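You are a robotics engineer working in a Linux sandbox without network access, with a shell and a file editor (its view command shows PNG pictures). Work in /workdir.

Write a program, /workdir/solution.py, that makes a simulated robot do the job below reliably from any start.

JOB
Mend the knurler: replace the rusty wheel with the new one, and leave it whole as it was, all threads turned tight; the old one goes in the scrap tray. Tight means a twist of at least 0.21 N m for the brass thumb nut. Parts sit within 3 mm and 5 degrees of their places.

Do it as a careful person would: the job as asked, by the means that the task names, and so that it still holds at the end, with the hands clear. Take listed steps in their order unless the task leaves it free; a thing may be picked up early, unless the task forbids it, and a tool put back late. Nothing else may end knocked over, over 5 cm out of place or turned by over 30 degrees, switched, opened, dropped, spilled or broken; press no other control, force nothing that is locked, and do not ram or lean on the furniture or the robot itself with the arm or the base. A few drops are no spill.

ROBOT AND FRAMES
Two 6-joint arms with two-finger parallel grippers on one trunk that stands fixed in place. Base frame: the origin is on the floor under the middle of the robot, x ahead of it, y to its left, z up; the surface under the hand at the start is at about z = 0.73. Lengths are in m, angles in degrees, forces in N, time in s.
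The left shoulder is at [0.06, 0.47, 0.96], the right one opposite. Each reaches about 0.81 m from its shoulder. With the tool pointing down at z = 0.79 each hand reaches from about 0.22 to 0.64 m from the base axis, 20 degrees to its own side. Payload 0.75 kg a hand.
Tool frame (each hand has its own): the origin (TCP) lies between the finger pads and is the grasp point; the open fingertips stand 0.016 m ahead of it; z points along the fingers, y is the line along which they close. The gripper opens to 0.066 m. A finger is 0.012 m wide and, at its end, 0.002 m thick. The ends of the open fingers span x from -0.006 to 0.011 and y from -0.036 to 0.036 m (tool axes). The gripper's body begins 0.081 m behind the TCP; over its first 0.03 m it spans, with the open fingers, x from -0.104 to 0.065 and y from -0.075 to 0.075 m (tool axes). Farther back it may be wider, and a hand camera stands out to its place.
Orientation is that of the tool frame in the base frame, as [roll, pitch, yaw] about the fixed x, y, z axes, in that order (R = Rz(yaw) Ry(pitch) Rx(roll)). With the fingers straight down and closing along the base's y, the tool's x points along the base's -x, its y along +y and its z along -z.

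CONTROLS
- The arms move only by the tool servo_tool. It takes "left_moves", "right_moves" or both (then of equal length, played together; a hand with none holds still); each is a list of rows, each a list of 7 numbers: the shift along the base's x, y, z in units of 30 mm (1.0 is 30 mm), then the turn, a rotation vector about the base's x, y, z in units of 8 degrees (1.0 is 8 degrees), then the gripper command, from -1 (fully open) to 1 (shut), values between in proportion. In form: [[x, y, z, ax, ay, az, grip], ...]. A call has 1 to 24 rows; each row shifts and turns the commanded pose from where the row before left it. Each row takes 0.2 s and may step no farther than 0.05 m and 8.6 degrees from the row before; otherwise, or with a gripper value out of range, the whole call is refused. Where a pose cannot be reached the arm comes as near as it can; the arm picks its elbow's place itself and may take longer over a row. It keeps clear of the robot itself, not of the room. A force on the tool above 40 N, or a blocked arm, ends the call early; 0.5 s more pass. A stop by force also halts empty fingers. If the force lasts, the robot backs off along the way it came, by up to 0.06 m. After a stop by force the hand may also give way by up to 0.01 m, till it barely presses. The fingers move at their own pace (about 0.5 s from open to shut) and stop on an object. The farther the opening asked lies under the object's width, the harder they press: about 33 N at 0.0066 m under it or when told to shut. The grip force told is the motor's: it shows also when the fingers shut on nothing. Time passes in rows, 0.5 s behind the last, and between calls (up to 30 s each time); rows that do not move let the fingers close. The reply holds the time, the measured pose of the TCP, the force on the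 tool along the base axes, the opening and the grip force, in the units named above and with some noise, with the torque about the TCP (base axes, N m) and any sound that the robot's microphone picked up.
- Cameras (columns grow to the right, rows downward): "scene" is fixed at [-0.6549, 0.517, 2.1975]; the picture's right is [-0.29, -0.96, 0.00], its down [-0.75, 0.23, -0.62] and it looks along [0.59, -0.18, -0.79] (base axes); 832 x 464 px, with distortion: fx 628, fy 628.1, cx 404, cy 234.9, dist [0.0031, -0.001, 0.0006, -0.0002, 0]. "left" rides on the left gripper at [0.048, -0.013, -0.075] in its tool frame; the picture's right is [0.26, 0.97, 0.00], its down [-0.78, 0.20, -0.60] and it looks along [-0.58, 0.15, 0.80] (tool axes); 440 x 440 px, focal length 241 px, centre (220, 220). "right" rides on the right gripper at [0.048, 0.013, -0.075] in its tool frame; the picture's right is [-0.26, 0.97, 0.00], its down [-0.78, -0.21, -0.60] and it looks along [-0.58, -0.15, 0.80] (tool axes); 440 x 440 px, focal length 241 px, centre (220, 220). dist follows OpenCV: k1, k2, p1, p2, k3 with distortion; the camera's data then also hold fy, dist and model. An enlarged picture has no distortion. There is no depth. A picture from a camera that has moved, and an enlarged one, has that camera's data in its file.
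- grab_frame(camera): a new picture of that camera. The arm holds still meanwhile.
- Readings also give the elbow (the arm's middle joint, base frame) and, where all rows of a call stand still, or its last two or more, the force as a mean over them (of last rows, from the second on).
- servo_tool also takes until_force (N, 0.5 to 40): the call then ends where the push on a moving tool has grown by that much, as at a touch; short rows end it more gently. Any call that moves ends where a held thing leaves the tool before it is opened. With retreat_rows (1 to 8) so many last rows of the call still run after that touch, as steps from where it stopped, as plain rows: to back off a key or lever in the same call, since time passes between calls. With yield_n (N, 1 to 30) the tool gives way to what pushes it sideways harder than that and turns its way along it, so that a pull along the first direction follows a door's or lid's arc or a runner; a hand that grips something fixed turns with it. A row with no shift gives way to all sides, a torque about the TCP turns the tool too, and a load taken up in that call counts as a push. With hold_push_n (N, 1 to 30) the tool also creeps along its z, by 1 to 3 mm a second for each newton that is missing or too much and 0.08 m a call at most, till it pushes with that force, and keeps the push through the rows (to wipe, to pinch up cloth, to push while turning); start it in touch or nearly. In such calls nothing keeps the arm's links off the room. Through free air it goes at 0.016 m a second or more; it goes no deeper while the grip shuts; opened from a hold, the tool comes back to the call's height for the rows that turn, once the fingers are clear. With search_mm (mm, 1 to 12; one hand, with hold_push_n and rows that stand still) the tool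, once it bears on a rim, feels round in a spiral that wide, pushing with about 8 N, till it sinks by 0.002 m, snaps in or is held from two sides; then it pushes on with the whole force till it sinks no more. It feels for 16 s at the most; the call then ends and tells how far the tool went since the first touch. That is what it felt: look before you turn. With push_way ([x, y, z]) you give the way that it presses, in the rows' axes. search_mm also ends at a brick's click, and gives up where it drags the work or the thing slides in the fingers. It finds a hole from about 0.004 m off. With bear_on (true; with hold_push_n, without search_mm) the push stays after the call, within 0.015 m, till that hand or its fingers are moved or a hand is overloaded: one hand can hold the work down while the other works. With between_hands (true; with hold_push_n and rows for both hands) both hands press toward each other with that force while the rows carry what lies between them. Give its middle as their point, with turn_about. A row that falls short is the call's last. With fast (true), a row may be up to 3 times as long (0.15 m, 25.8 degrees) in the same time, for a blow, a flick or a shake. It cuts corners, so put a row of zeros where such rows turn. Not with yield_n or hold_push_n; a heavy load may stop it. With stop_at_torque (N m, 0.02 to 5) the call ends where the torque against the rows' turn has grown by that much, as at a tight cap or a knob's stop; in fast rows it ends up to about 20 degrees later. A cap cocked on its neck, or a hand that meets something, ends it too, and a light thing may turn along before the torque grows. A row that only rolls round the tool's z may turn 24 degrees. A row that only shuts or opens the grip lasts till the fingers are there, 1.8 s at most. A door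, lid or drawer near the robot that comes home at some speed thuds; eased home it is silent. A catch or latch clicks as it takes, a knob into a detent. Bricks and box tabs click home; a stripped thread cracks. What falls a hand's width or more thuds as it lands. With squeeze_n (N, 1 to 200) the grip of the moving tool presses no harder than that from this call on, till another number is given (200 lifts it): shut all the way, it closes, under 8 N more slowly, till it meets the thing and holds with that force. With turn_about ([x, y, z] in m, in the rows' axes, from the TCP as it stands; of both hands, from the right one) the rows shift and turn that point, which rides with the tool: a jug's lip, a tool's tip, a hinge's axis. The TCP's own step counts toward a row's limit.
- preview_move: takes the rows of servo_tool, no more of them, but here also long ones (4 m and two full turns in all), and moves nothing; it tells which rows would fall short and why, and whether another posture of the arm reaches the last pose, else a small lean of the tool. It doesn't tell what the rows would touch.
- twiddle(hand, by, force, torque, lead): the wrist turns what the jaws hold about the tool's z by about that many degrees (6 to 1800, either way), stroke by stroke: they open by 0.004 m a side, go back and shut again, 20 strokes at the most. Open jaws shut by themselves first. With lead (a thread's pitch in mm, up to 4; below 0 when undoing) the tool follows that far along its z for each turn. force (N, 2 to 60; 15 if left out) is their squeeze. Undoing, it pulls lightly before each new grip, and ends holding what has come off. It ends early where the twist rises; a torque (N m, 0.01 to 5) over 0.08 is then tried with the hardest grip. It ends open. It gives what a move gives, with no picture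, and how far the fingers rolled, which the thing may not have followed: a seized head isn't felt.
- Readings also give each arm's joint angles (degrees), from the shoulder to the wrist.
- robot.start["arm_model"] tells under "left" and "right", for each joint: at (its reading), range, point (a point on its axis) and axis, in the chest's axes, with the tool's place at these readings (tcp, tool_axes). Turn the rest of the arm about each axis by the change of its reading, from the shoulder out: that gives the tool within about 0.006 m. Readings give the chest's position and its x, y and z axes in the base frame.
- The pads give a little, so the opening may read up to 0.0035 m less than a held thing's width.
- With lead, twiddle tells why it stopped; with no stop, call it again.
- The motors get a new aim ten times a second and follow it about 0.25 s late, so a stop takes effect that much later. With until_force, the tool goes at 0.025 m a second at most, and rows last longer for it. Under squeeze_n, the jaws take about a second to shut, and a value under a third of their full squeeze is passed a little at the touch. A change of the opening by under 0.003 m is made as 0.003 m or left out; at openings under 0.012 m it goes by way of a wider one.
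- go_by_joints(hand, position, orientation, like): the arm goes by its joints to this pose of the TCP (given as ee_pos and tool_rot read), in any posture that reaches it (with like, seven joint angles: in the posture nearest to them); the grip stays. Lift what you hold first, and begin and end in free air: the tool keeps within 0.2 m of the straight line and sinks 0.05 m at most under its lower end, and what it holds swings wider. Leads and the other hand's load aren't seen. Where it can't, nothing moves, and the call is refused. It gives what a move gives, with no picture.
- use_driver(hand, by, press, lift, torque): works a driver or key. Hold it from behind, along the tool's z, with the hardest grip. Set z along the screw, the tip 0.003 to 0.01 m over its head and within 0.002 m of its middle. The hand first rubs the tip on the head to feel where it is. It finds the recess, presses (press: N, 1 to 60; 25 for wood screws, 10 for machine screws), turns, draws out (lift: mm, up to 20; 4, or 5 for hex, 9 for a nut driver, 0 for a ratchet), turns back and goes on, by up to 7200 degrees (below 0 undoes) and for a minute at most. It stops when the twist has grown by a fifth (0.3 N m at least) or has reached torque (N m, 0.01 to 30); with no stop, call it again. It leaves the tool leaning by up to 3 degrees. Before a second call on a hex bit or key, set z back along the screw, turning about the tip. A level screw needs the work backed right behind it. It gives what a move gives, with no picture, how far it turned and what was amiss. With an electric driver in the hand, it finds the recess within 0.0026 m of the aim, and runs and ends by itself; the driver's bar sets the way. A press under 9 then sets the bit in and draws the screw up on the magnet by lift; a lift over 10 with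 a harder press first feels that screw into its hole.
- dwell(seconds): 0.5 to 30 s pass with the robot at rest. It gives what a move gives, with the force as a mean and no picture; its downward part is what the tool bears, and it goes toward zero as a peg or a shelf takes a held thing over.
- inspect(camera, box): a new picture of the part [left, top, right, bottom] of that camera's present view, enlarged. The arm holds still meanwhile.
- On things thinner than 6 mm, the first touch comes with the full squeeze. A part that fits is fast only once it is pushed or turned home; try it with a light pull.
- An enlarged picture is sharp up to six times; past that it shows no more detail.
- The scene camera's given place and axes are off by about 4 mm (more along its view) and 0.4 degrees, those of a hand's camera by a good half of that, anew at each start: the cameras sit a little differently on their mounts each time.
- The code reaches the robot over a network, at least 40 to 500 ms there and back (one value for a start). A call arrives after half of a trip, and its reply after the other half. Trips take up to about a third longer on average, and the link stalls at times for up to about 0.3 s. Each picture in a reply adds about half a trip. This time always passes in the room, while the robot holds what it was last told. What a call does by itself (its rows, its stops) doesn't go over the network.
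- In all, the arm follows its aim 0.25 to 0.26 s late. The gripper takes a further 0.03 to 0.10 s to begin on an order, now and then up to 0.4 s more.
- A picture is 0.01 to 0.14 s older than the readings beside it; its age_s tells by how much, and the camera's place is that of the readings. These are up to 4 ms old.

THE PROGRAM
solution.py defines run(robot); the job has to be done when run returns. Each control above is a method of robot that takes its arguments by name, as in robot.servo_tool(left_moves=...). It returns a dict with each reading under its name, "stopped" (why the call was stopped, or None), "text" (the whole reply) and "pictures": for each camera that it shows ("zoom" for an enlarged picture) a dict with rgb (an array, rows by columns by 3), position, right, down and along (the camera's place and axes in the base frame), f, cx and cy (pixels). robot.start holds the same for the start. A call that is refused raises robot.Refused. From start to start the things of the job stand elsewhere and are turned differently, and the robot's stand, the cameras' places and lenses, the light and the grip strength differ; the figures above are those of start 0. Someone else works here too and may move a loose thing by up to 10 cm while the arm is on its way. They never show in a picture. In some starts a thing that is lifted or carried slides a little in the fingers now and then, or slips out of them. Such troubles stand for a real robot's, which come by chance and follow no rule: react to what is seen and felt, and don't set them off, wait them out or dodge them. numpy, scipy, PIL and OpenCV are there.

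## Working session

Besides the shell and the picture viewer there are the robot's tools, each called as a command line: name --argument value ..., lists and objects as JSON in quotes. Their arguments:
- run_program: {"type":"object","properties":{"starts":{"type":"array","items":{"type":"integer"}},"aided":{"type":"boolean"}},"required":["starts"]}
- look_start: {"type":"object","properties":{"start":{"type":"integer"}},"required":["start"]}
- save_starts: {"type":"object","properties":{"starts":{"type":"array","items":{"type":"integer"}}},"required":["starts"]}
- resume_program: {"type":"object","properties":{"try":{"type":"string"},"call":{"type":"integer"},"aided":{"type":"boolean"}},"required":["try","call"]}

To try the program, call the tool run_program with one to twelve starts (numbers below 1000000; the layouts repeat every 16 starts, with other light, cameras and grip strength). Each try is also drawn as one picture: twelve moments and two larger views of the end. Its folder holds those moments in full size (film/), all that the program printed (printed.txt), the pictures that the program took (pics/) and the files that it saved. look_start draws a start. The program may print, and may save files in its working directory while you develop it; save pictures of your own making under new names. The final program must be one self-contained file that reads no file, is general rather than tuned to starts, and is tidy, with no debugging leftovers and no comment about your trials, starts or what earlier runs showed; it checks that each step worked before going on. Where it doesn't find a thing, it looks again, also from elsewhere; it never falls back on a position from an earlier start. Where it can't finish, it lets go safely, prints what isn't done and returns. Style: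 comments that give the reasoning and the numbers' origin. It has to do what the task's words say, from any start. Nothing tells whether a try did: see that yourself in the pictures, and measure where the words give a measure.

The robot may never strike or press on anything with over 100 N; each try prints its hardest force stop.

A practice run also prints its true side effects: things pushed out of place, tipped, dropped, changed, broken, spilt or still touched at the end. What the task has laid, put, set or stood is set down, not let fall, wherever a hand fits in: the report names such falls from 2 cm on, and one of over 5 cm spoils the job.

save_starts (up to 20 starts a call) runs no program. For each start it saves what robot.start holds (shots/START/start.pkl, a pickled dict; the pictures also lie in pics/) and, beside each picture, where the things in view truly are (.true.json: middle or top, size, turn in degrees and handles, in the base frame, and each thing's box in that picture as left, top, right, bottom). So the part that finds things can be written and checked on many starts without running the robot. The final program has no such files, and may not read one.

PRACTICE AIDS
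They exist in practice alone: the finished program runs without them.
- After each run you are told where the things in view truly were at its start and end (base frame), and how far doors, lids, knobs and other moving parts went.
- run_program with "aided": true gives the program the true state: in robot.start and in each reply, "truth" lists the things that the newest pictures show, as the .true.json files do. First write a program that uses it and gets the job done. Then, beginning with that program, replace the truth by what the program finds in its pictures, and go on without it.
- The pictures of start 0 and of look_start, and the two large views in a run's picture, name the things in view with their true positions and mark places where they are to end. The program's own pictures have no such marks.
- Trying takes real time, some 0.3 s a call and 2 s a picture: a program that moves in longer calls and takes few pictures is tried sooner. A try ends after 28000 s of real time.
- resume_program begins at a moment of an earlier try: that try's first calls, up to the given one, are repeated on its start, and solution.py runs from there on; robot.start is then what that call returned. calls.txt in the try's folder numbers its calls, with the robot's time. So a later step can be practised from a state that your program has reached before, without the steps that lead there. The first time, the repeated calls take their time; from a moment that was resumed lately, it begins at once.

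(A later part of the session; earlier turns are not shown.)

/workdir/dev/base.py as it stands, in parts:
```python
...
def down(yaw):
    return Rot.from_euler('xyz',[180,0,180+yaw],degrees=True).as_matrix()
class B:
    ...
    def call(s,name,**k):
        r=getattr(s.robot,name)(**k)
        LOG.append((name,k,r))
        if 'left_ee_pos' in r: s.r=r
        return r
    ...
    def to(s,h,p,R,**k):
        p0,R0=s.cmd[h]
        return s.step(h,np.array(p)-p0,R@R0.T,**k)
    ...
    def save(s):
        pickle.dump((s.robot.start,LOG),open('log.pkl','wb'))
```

```bash
cd /workdir; head -24 runs/003_start9/printed.txt; ls runs/003_start9 runs/003_start9/pics; python3 -c "
import pickle
s,L=pickle.load(open('runs/003_start9/log.pkl','rb'))
print(L[0][2]['text'])
for n,k,r in L:
    if n=='inspect': print(r['text'],{a:(b if a!='rgb' else b.shape) for a,b in r['pictures']['zoom'].items()})
"
```

```text
to (array([-5.5, -4.4, -0.9]), array([-0.4,  0.5,  0.1]), [-5.3, -6.2, -1.6])
zero (array([-4.8, -4.2, -1.2]), array([-0.3,  0.5,  0.1]), [-5.3, -5.9, -0.8])
zero (array([-4.6, -4.1, -1.1]), array([-0.3,  0.4,  0.1]), [-5.6, -5.7, -0.6])
to (array([-2. , -1.3,  5.5]), array([ 0.6, -0.3,  0.1]), [0.9, 1.1, 1.7])
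0 1 [374.4 -74.6 862.3] [-3.6 -1.6  2.3] [ 0.3 -0.1  0.1] [-2.0, -2.3, 0.5]
0 1 [374.4 -74.6 862.2] [-4.6 -1.6  2.2] [ 0.3 -0.1  0.1] [-1.5, -1.8, 0.8]
0 1 [374.5 -74.9 860.5] [-5.5 -1.9  0.5] [0.2 0.1 0.1] [-4.7, -4.8, 0.5]
0 1 [374.6 -74.7 859.6] [-6.4 -1.7 -0.4] [0.1 0.2 0.2] [-4.9, -5.6, -0.4]
0 1 [376.2 -74.6 859.2] [-5.8 -1.6 -0.8] [0.1 0.2 0.2] [-5.0, -5.0, 0.7]
0 1 [377.3 -74.8 859.1] [-5.7 -1.8 -0.9] [-0.   0.2  0.2] [-5.0, -5.7, 0.0]
0 -1 [377.5 -74.8 859.1] [-4.5 -1.8 -0.9] [0.1 0.2 0.2] [-2.3, -2.4, -0.3]
0 -1 [377.6 -74.9 859. ] [-3.4 -1.9 -1. ] [0.1 0.2 0.2] [-1.6, -1.0, 1.7]
0 -1 [377.6 -74.9 859. ] [-2.4 -1.9 -1. ] [0.1 0.2 0.2] [0.7, -0.2, 0.6]
0 -1 [377.7 -75.  858.2] [-1.3 -2.  -1.8] [0.1 0.1 0.2] [3.8, 3.5, 0.5]
0 -1 [377.4 -75.4 857.7] [-0.6 -2.4 -2.3] [-0.   0.2  0.2] [2.6, 3.4, 0.2]
0 -1 [376.7 -76.2 856.3] [-0.3 -3.2 -3.7] [-0.   0.3  0.2] [3.4, 4.1, -0.2]
0 -1 [375.6 -77.7 854. ] [-0.4 -4.7 -6. ] [-0.2  0.4  0.1] [5.6, 4.8, -0.2]
0 -1 [374.6 -78.4 852.3] [-0.4 -5.4 -7.7] [-0.3  0.5  0.1] [5.0, 5.8, -0.1]
0 1 [374.4 -78.4 852.3] [-1.6 -5.4 -7.7] [-0.3  0.5  0.1] [1.9, 3.3, -1.3]
0 1 [374.2 -78.4 852.5] [-2.8 -5.4 -7.5] [-0.4  0.5  0.1] [1.4, 1.1, -1.3]
1 1 [373.9 -78.7 852.5] [-3.1 -6.7 -7.5] [-0.5  0.6  0.1] [-1.7, -3.1, -2.4]
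1 1 [374.2 -78.6 853.1] [-2.8 -7.6 -6.9] [-0.5  0.6  0.1] [-2.6, -2.5, -1.7]
1 1 [375.4 -76.5 855.8] [-1.6 -6.5 -4.2] [-0.2  0.4  0.1] [-2.8, -4.5, -1.4]
1 1 [375.7 -75.7 857. ] [-1.3 -6.7 -3. ] [-0.1  0.3  0.1] [-3.6, -5.8, 0.3]
runs/003_start9:
calls.txt
film
film.png
log.pkl
pics
printed.txt
solution.py

runs/003_start9/pics:
000_left.json
000_left.png
000_right.json
000_right.png
000_scene.json
000_scene.png
004_right.json
004_right.png
005_zoom.json
005_zoom.png
008_right.json
008_right.png
009_zoom.json
009_zoom.png
068_zoom.json
068_zoom.png
070_zoom.json
070_zoom.png
072_zoom.json
072_zoom.png
074_zoom.json
074_zoom.png
076_zoom.json
076_zoom.png
clock: 2.1
left_ee_pos: [0.3235, 0.1421, 1.0211]
left_tool_rot: [178.9, -0.9, 179.8]
left_wrist_force: [-2.5, 2.4, -1.1]
left_torque: [-0.1, -0.02, -0.02]
left_width: 0.066
left_grasp_force: 0.0
left_joint angles: [51.2, 13.1, 0.0, 80.3, 0.0, 88.0, 51.0]
left_elbow: [0.1392, 0.3721, 1.239]
right_ee_pos: [0.3715, -0.0774, 0.9191]
right_tool_rot: [-179.6, -0.5, -179.9]
right_wrist_force: [-5.3, -6.2, -1.6]
right_torque: [-0.06, 0.01, -0.09]
right_width: 0.066
right_grasp_force: 0.0
right_joint angles: [51.5, 32.2, 0.0, 70.1, 0.2, 78.4, 51.3]
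right_elbow: [0.1909, -0.3059, 1.1819]
right joints allow a turn about the tool's z of: [120.0, -220.0]
chest position: [0.0, -0.0001, 0.9601]
chest axes: [[1.0, 0.0, 0.0], [0.0, 1.0, 0.0], [0.0, 0.0, 1.0]]
1.00 times; it has an f, cx and cy of its own {'position': array([ 0.3244, -0.0648,  0.9934]), 'right': array([ 0.2535,  0.9673, -0.0067]), 'down': array([ 0.7811, -0.2006,  0.5914]), 'along': array([ 0.5707, -0.1551, -0.8064]), 'f': 240.6, 'cx': 220.0, 'cy': 220.0, 'age_s': 0.066, 'rgb': (440, 440, 3)}
1.33 times; it has an f, cx and cy of its own {'position': array([ 0.3262, -0.063 ,  0.9391]), 'right': array([0.2542, 0.9671, 0.0114]), 'down': array([ 0.7735, -0.2103,  0.5978]), 'along': array([ 0.5805, -0.1432, -0.8016]), 'f': 320.8, 'cx': 146.7, 'cy': 293.3, 'age_s': 0.079, 'rgb': (440, 440, 3)}
1.00 times; it has an f, cx and cy of its own {'position': array([ 0.326 , -0.0641,  0.9297]), 'right': array([ 0.2537,  0.9673, -0.0023]), 'down': array([ 0.7793, -0.2029,  0.5929]), 'along': array([ 0.573 , -0.1522, -0.8053]), 'f': 240.6, 'cx': 220.0, 'cy': 220.0, 'age_s': 0.075, 'rgb': (440, 440, 3)}
1.00 times; it has an f, cx and cy of its own {'position': array([ 0.3259, -0.0641,  0.9297]), 'right': array([ 0.2537,  0.9673, -0.0025]), 'down': array([ 0.7794, -0.2028,  0.5928]), 'along': array([ 0.5729, -0.1523, -0.8054]), 'f': 240.6, 'cx': 220.0, 'cy': 220.0, 'age_s': 0.07, 'rgb': (440, 440, 3)}
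1.00 times; it has an f, cx and cy of its own {'position': array([ 0.3258, -0.0642,  0.9297]), 'right': array([ 0.2536,  0.9673, -0.0027]), 'down': array([ 0.7794, -0.2027,  0.5927]), 'along': array([ 0.5728, -0.1525, -0.8054]), 'f': 240.6, 'cx': 220.0, 'cy': 220.0, 'age_s': 0.089, 'rgb': (440, 440, 3)}
1.00 times; it has an f, cx and cy of its own {'position': array([ 0.3258, -0.0643,  0.9297]), 'right': array([ 0.2536,  0.9673, -0.0029]), 'down': array([ 0.7795, -0.2025,  0.5927]), 'along': array([ 0.5727, -0.1526, -0.8055]), 'f': 240.6, 'cx': 220.0, 'cy': 220.0, 'age_s': 0.074, 'rgb': (440, 440, 3)}
2.30 times; it has an f, cx and cy of its own {'position': array([ 0.1382, -0.6761,  1.368 ]), 'right': array([ 0.9458, -0.3248,  0.    ]), 'down': array([-0.1874, -0.5457, -0.8168]), 'along': array([ 0.2653,  0.7725, -0.5769]), 'f': 1447.0, 'cx': 448.1, 'cy': 241.6, 'age_s': 0.064, 'rgb': (461, 832, 3)}
```

```bash
cd /workdir; cat > mont.py <<'E'
import sys,numpy as np
from PIL import Image
# mont.py out cols scale files...
out,cols,sc=sys.argv[1],int(sys.argv[2]),float(sys.argv[3])
ims=[Image.open(f).convert('RGB') for f in sys.argv[4:]]
ims=[i.resize((int(i.width*sc),int(i.height*sc)),Image.LANCZOS) for i in ims]
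w=max(i.width for i in ims);h=max(i.height for i in ims)
rows=(len(ims)+cols-1)//cols
M=Image.new('RGB',(w*cols,h*rows))
for k,i in enumerate(ims): M.paste(i,((k%cols)*w,(k//cols)*h))
M.save(out)
E
P=runs/003_start9/pics; python3 mont.py pics/m.png 3 1.2 $P/004_right.png $P/008_right.png $P/068_zoom.png $P/070_zoom.png $P/072_zoom.png $P/074_zoom.png
```

```text
(no output)
```

View /workdir/pics/m.png

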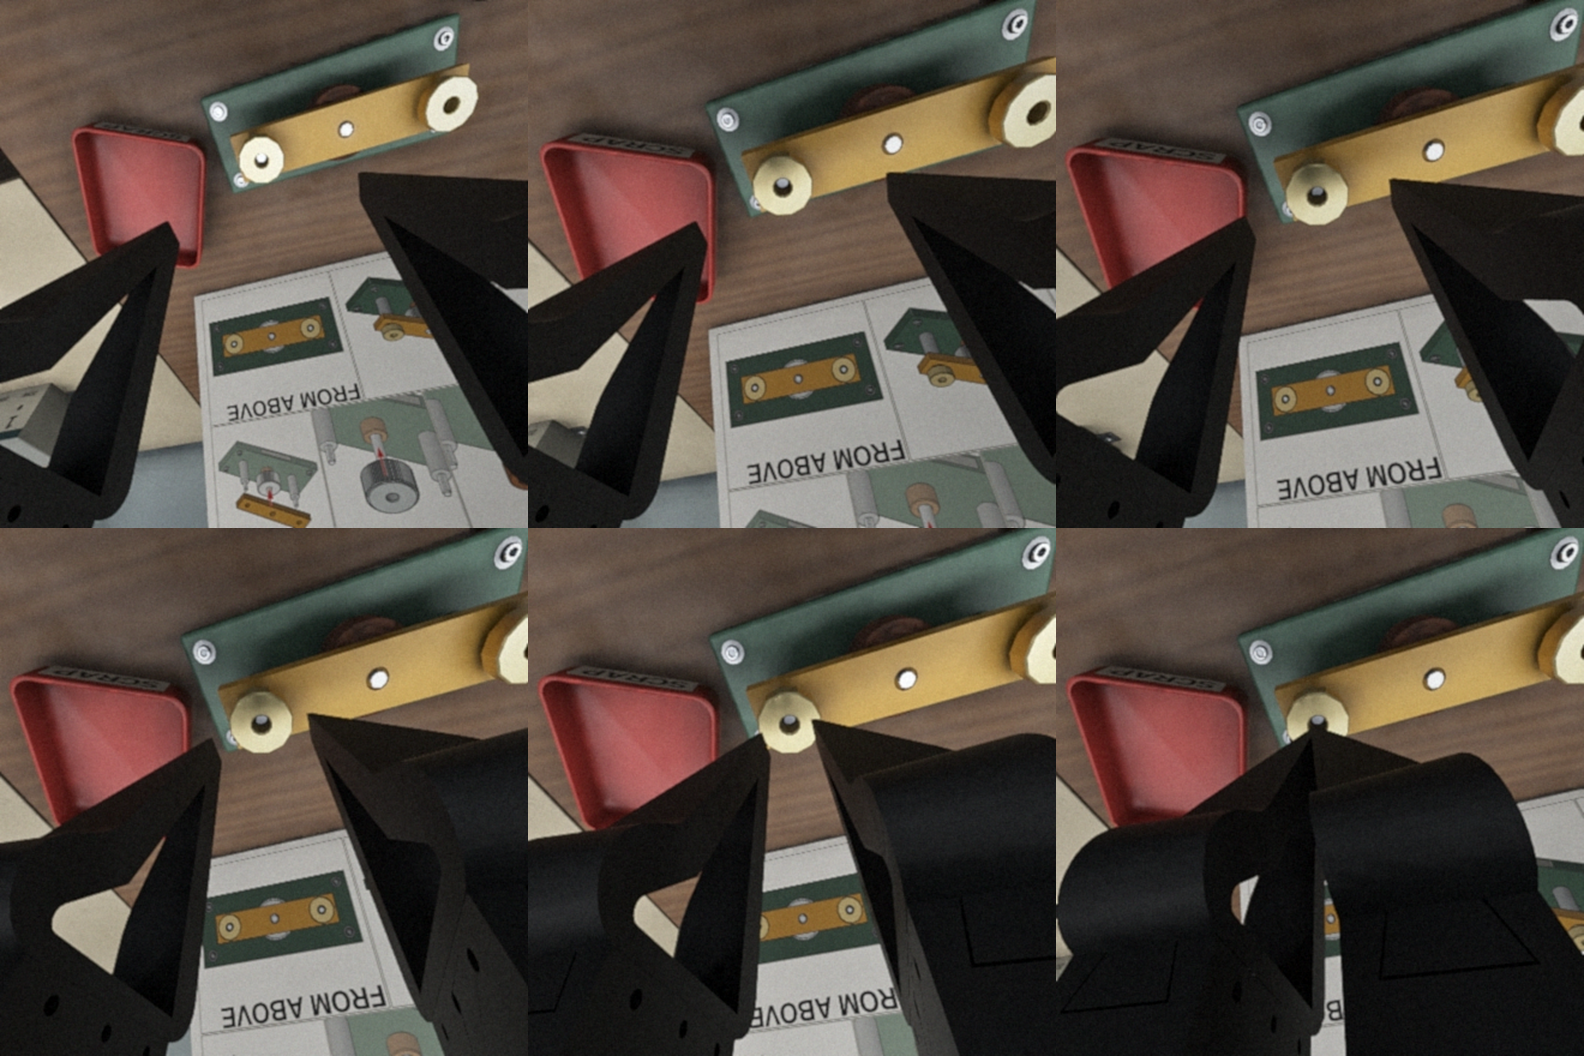

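View /workdir/runs/003_start9/pics/076_zoom.png

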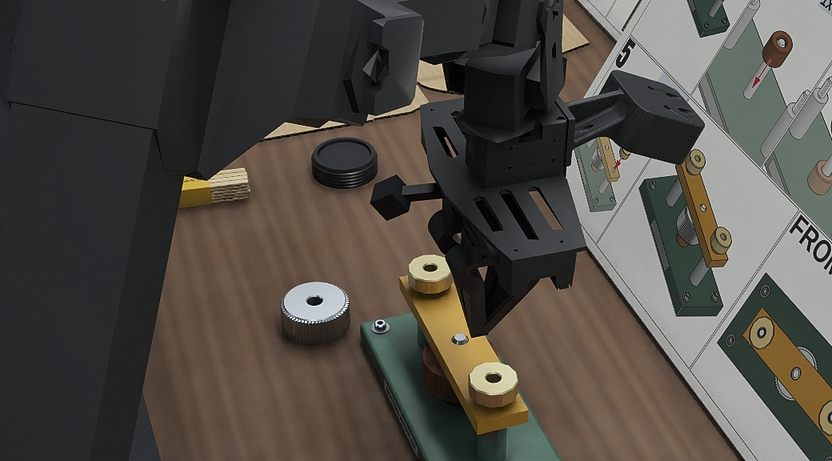

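```bash
cd /workdir; cat >> dev/base.py <<'E'
def proj(c,P):
    d=np.asarray(P)-c['position']; z=d@c['along']
    return np.stack([c['cx']+c['f']*(d@c['right'])/z,c['cy']+c['f']*(d@c['down'])/z],-1)
E
cat dev/base.py - > solution.py <<'E'
def run(robot):
    b=B(robot)
    T={t['name']:t for t in robot.start['truth'] if 'centre' in t}
    K=np.array(T['yellow bridge']['centre'])
    try:
        b.to('left',[0.25,0.40,1.0],down(0))
        for h,sg in(('right',-1),('left',1)):
            for (dx,dy,z,yaw) in [(0,0,.93,0),(0,0,.87,0),(0,.058,.87,0),(0,.058,.87,45),(0,.058,.87,90),(0,0,.90,90),(0,0,.90,-90),(0,.058,.87,-90),(0,.058,.87,-45),(-.06,0,.87,0),(-.06,.1,.87,0),(-.1,.1,.83,-30*sg),(0,.058,.87,0),(0,0,.95,0)]:
                b.to(h,[K[0]+dx,K[1]+sg*dy,z],down(yaw),hold=2)
                c=b.call('grab_frame',camera=h)['pictures'][h]
                if yaw in(0,90):
                    u=proj(c,K)
                    for du in(-80,80):
                        l=int(np.clip(u[0]+du-90,0,260)); t=int(np.clip(u[1]-90-20,0,260))
                        b.call('inspect',camera=h,box=[l,t,l+180,t+180])
            b.to(h,[0.25,sg*0.40,1.0],down(0))
    finally: b.save()
E
```

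```text
(no output)
```

run_program --starts '[6,4]' --aided true

```text
start 6: the program ran to its end; ended at 92 s after 97 calls; force stops 0; side effects: none; picture: runs/004_start6/film.png
truly, at the start (base frame, m): new wheel middle [0.376, 0.114, 0.741], turned -60.0 degrees; yellow bridge middle [0.377, -0.015, 0.786], turned -90.0 degrees; brass thumb nut middle [0.377, 0.043, 0.799], turned -90.0 degrees; brass thumb nut middle [0.377, -0.073, 0.799], turned -90.0 degrees; rusty wheel middle [0.377, -0.015, 0.769], turned -90.0 degrees; scrap tray top [0.388, -0.178, 0.734], turned 106.0 degrees; scrap tray middle [0.388, -0.178, 0.745], turned -74.0 degrees; stirrers middle [0.262, 0.29, 0.738], turned -6.0 degrees; black lids middle [0.387, 0.29, 0.738], turned -90.0 degrees; leaflet middle [0.668, -0.019, 0.863], turned -87.0 degrees; sample box right side middle [0.358, 0.38, 0.731], turned to 0.0 degrees (shut 90.0, open 0.0); sample box right front ear middle [0.256, 0.38, 0.731], turned to -0.0 degrees (shut 90.0, open 0.0); sample box right back ear middle [0.458, 0.38, 0.731], turned to 0.0 degrees (shut 90.0, open 0.0); red plug middle [0.445, -0.458, 0.737], turned 180.0 degrees; yellow plug middle [0.525, -0.458, 0.737], turned 180.0 degrees; blue plug middle [0.405, -0.494, 0.737], turned 180.0 degrees
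truly, at the end (base frame, m): new wheel middle [0.376, 0.114, 0.741], turned -60.0 degrees; yellow bridge middle [0.377, -0.015, 0.786], turned -90.0 degrees; brass thumb nut middle [0.377, 0.043, 0.799], turned -90.0 degrees; brass thumb nut middle [0.377, -0.073, 0.799], turned -90.0 degrees; rusty wheel middle [0.377, -0.015, 0.769], turned -90.0 degrees; scrap tray top [0.388, -0.178, 0.734], turned 106.0 degrees; sample box middle [0.358, 0.5, 0.731], turned -90.0 degrees; sample box front wall middle [0.258, 0.5, 0.731], turned to -0.0 degrees (shut 90.0, open 0.0); sample box right side middle [0.358, 0.38, 0.731], turned to 0.0 degrees (shut 90.0, open 0.0); sample box wall top middle [0.231, 0.5, 0.731], turned to -0.0 degrees (shut 90.0, open 0.0); sample box right front ear middle [0.256, 0.38, 0.731], turned to -0.0 degrees (shut 90.0, open 0.0); sample box inner wall middle [0.205, 0.5, 0.731], turned to 0.0 degrees (shut 90.0, open 0.0); sample box back wall middle [0.458, 0.5, 0.731], turned to -0.0 degrees (shut 90.0, open 0.0); sample box right back ear middle [0.458, 0.38, 0.731], turned to 0.0 degrees (shut 90.0, open 0.0); stirrers middle [0.262, 0.29, 0.738], turned -6.0 degrees; sample box left side middle [0.358, 0.62, 0.731], turned to 0.0 degrees (shut 90.0, open 0.0)
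truly, parts that move: sample box right side turns from 90 (shut) to 0 (open) degrees: 0 at the start, 0 to 0 on the way, 0 at the end; sample box right front ear turns from 90 (shut) to 0 (open) degrees: -0 at the start, -0 to -0 on the way, -0 at the end; sample box right back ear turns from 90 (shut) to 0 (open) degrees: 0 at the start, 0 to 0 on the way, 0 at the end; sample box front wall turns from 90 (shut) to 0 (open) degrees: -0 at the start, -0 to -0 on the way, -0 at the end; sample box wall top turns from 90 (shut) to 0 (open) degrees: -0 at the start, -0 to -0 on the way, -0 at the end; sample box inner wall turns from 90 (shut) to 0 (open) degrees: 0 at the start, 0 to 0 on the way, 0 at the end; sample box right lid wing turns from 90 (shut) to 0 (open) degrees: 0 at the start, 0 to 0 on the way, 0 at the end; sample box back wall turns from 90 (shut) to 0 (open) degrees: -0 at the start, -0 to -0 on the way, -0 at the end

start 4: the program ran to its end; ended at 78 s after 97 calls; force stops 0; side effects: none; picture: runs/004_start4/film.png
truly, at the start (base frame, m): new wheel middle [0.367, 0.175, 0.741], turned -91.0 degrees; yellow bridge middle [0.377, -0.015, 0.786], turned -90.0 degrees; brass thumb nut middle [0.377, 0.043, 0.799], turned -90.0 degrees; brass thumb nut middle [0.377, -0.073, 0.799], turned -90.0 degrees; rusty wheel middle [0.377, -0.015, 0.769], turned -90.0 degrees; scrap tray top [0.338, -0.191, 0.734], turned 60.0 degrees; black lids middle [0.387, 0.29, 0.738], turned -90.0 degrees; scrap tray middle [0.338, -0.191, 0.745], turned -120.0 degrees; stirrers middle [0.262, 0.29, 0.738], turned -6.0 degrees; leaflet middle [0.625, 0.0, 0.863], turned -94.0 degrees; sample box right side middle [0.358, 0.38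, 0.731], turned to 0.0 degrees (shut 90.0, open 0.0); sample box right front ear middle [0.256, 0.38, 0.731], turned to -0.0 degrees (shut 90.0, open 0.0); sample box right back ear middle [0.458, 0.38, 0.731], turned to 0.0 degrees (shut 90.0, open 0.0); sample box right lid wing middle [0.557, 0.39, 0.731], turned to 0.0 degrees (shut 90.0, open 0.0)
truly, at the end (base frame, m): new wheel middle [0.367, 0.175, 0.741], turned -91.0 degrees; yellow bridge middle [0.377, -0.015, 0.786], turned -90.0 degrees; brass thumb nut middle [0.377, 0.043, 0.799], turned -90.0 degrees; brass thumb nut middle [0.377, -0.073, 0.799], turned -90.0 degrees; rusty wheel middle [0.377, -0.015, 0.769], turned -90.0 degrees; scrap tray top [0.338, -0.191, 0.734], turned 60.0 degrees; scrap tray middle [0.338, -0.191, 0.745], turned -120.0 degrees; sample box middle [0.358, 0.5, 0.731], turned -90.0 degrees; sample box front wall middle [0.258, 0.5, 0.731], turned to -0.0 degrees (shut 90.0, open 0.0); sample box wall top middle [0.231, 0.5, 0.731], turned to -0.0 degrees (shut 90.0, open 0.0); sample box right side middle [0.358, 0.38, 0.731], turned to 0.0 degrees (shut 90.0, open 0.0); sample box right front ear middle [0.256, 0.38, 0.731], turned to -0.0 degrees (shut 90.0, open 0.0); sample box inner wall middle [0.205, 0.5, 0.731], turned to 0.0 degrees (shut 90.0, open 0.0); sample box back wall middle [0.459, 0.5, 0.731], turned to -0.0 degrees (shut 90.0, open 0.0); red plug middle [0.445, -0.458, 0.737], turned 180.0 degrees; sample box right back ear middle [0.458, 0.38, 0.731], turned to 0.0 degrees (shut 90.0, open 0.0)
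truly, parts that move: sample box right side turns from 90 (shut) to 0 (open) degrees: 0 at the start, 0 to 0 on the way, 0 at the end; sample box right front ear turns from 90 (shut) to 0 (open) degrees: -0 at the start, -0 to -0 on the way, -0 at the end; sample box right back ear turns from 90 (shut) to 0 (open) degrees: 0 at the start, 0 to 0 on the way, 0 at the end; sample box right lid wing turns from 90 (shut) to 0 (open) degrees: 0 at the start, 0 to 0 on the way, 0 at the end; sample box front wall turns from 90 (shut) to 0 (open) degrees: -0 at the start, -0 to -0 on the way, -0 at the end; sample box wall top turns from 90 (shut) to 0 (open) degrees: -0 at the start, -0 to -0 on the way, -0 at the end; sample box inner wall turns from 90 (shut) to 0 (open) degrees: 0 at the start, 0 to 0 on the way, 0 at the end; sample box back wall turns from 90 (shut) to 0 (open) degrees: -0 at the start, -0 to -0 on the way, -0 at the end
```

```bash
cd /workdir; python3 mont.py pics/m.png 5 0.75 $(ls runs/004_start6/pics/*_right.png | tail -14) $(ls runs/004_start6/pics/*_left.png | tail -14|head -6); python3 mont.py pics/m2.png 4 0.9 $(ls runs/004_start6/pics/*_zoom.png | head -12)
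```

```text
(no output)
```

View /workdir/pics/m.png

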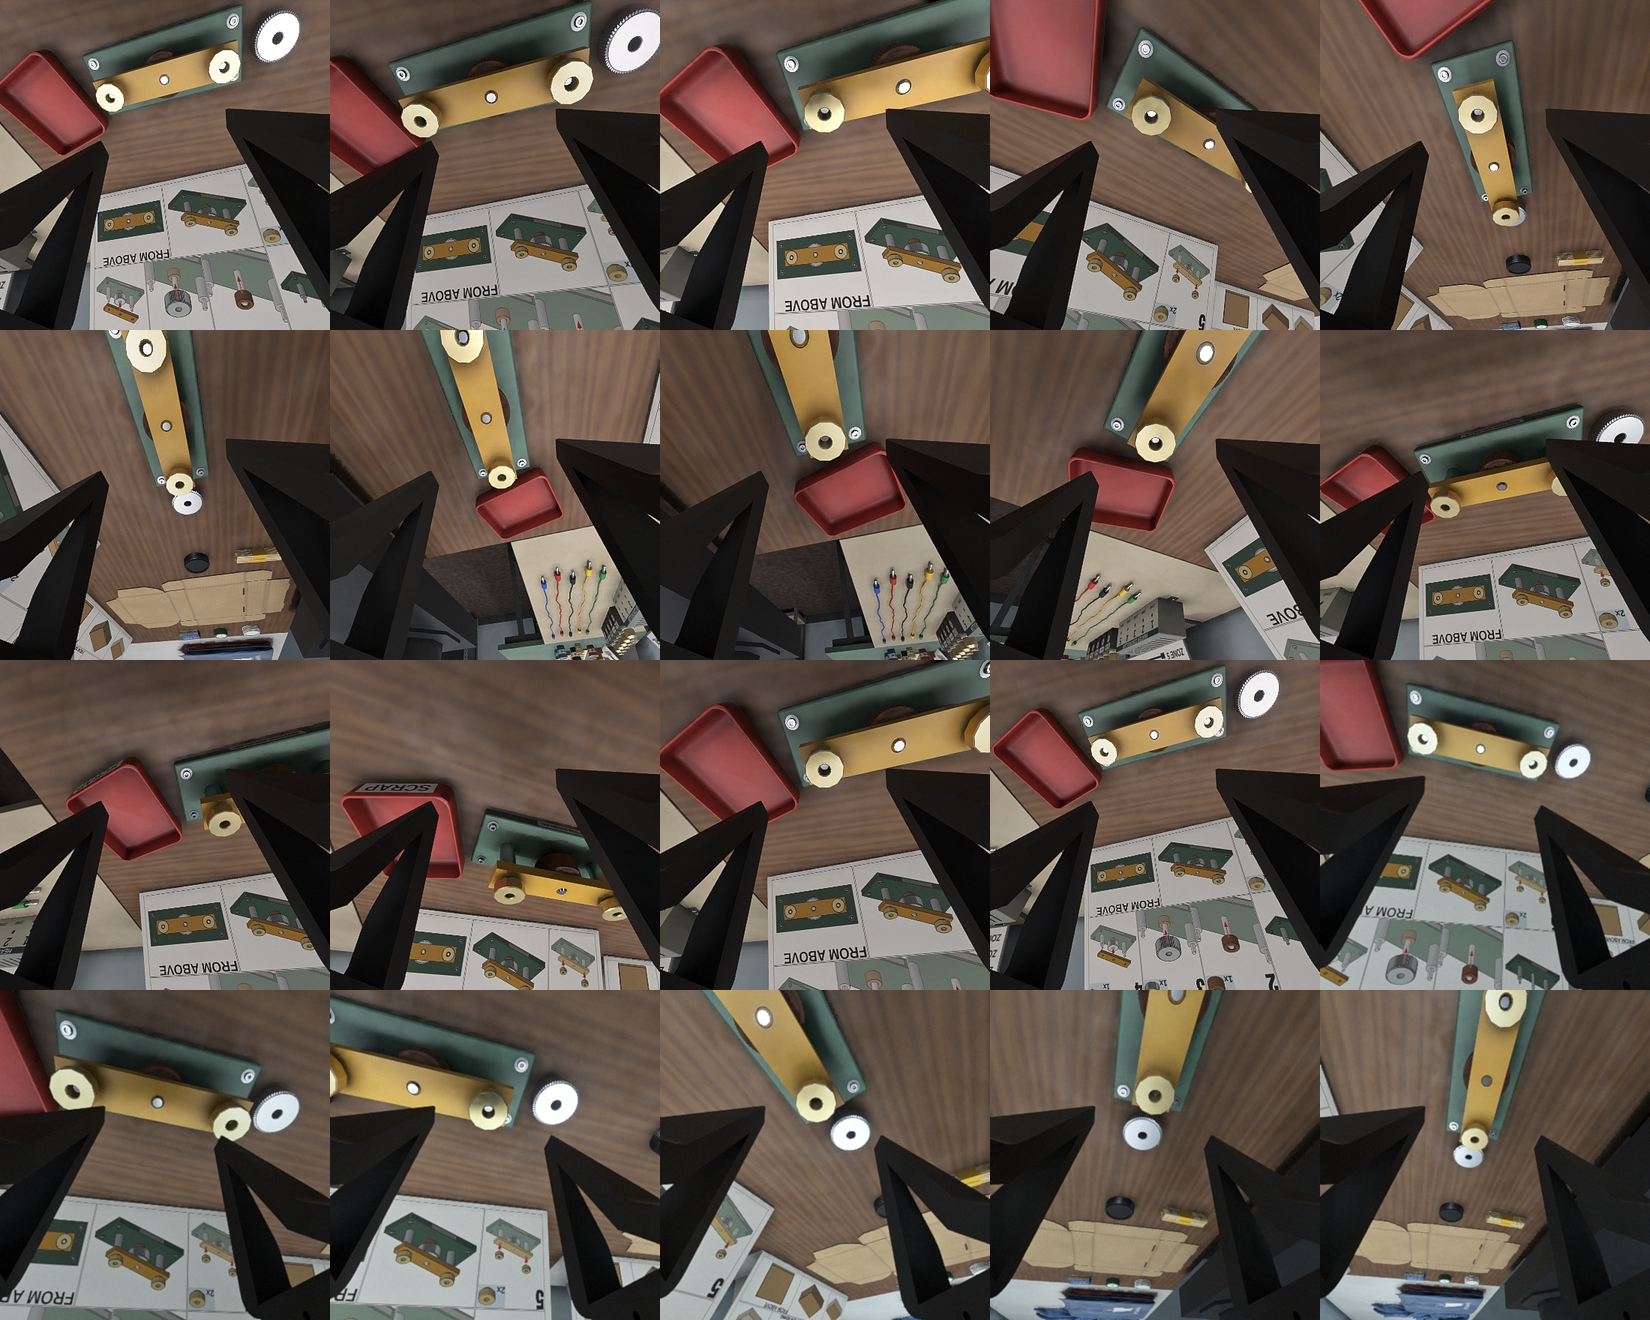

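View /workdir/pics/m2.png

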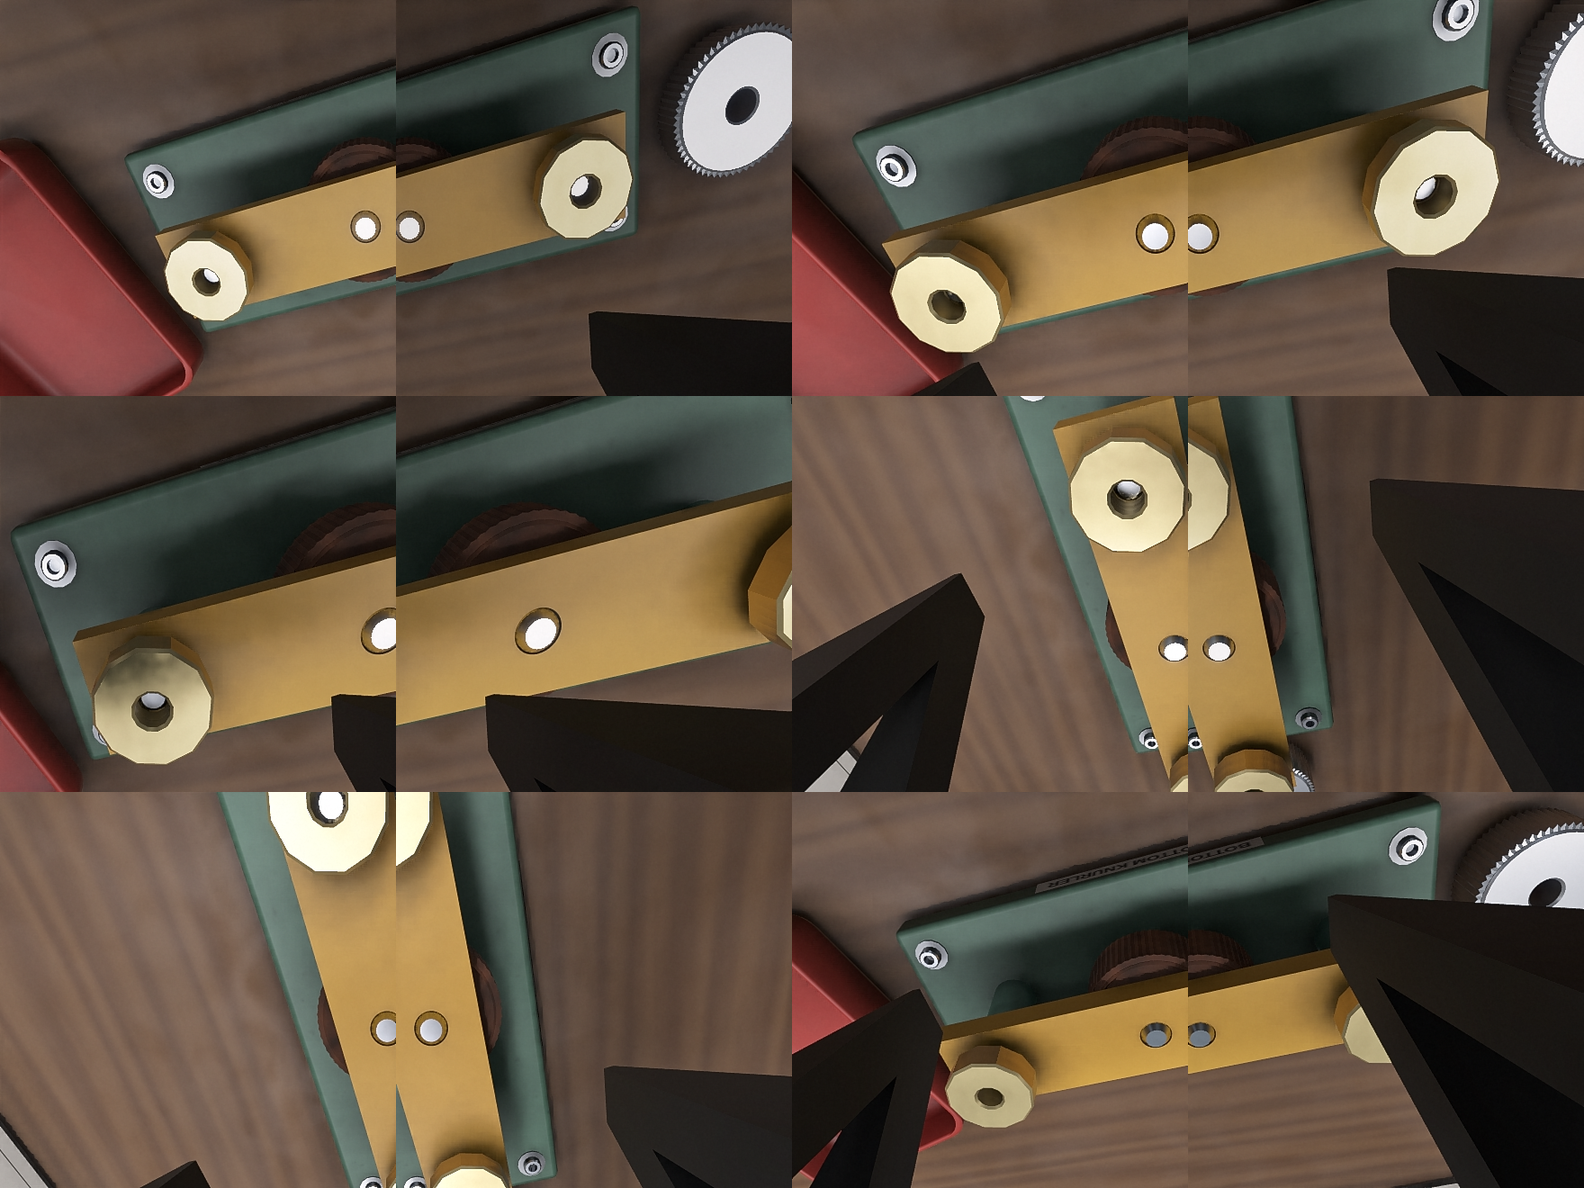

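```bash
cd /workdir; cat > dev/ov.py <<'E'
import numpy as np, cv2, pickle
from scipy.spatial.transform import Rotation as Rot
def T(R=None,t=(0,0,0)):
    M=np.eye(4); M[:3,3]=t
    if R is not None: M[:3,:3]=R
    return M
def X(v): return T(Rot.from_rotvec(v[3:6]).as_matrix(),v[:3])
def ap(M,P): return P@M[:3,:3].T+M[:3,3]
def camT(c):
    R=np.stack([c['right'],c['down'],c['along']],1); u,s,vt=np.linalg.svd(R)
    return T(u@vt,c['position'])
def toolT(r,h): return T(Rot.from_euler('xyz',r[h+'_tool_rot'],degrees=True).as_matrix(),r[h+'_ee_pos'])
def pix(c,Pc): return Pc[...,:2]/Pc[...,2:]*c['f']+[c['cx'],c['cy']]
def load(run):
    s,L=pickle.load(open(f'runs/{run}/log.pkl','rb')); out=[]; last=s
    for n,k,r in L:
        if 'left_ee_pos' in r: last=r
        for name,c in r.get('pictures',{}).items():
            out.append(dict(c=c,cam=k.get('camera',name),r=last,name=n))
    return s,L,out
inv=np.linalg.inv
E
cat > t1.py <<'E'
import sys; sys.path.insert(0,'dev')
from ov import *
from PIL import Image
s,L,S=load('004_start6')
for h in('left','right'):
    print(h,np.round(inv(toolT(s,h))@camT(s['pictures'][h]),4))
K=T(Rot.from_euler('z',-90,degrees=True).as_matrix(),[.377,-.015,.73])
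ims=[]
for sh in [x for x in S if x['name']=='grab_frame'][:28:2][:12]:
    c=sh['c']; im=c['rgb'].copy(); M=inv(camT(c))@K
    for a,b,z in[(.075,.016,.061),(.095,.04,.014)]:
        u=pix(c,ap(M,np.array([[a,b,z],[-a,b,z],[-a,-b,z],[a,-b,z]])))
        cv2.polylines(im,[np.int32(u*16)],True,(0,255,255),1,cv2.LINE_AA,4)
    ims.append(im[:300])
Image.fromarray(np.vstack([np.hstack(ims[i:i+3]) for i in range(0,12,3)])).save('pics/m.png')
E
python3 t1.py
```

```text
left [[ 0.2556 -0.7752 -0.5777  0.0483]
 [ 0.9668  0.2062  0.151  -0.0127]
 [ 0.0021 -0.5971  0.8021 -0.0757]
 [ 0.      0.      0.      1.    ]]
right [[-0.2572 -0.7757 -0.5763  0.049 ]
 [ 0.9664 -0.2057 -0.1543  0.0126]
 [ 0.0012 -0.5966  0.8026 -0.0738]
 [ 0.      0.      0.      1.    ]]
```

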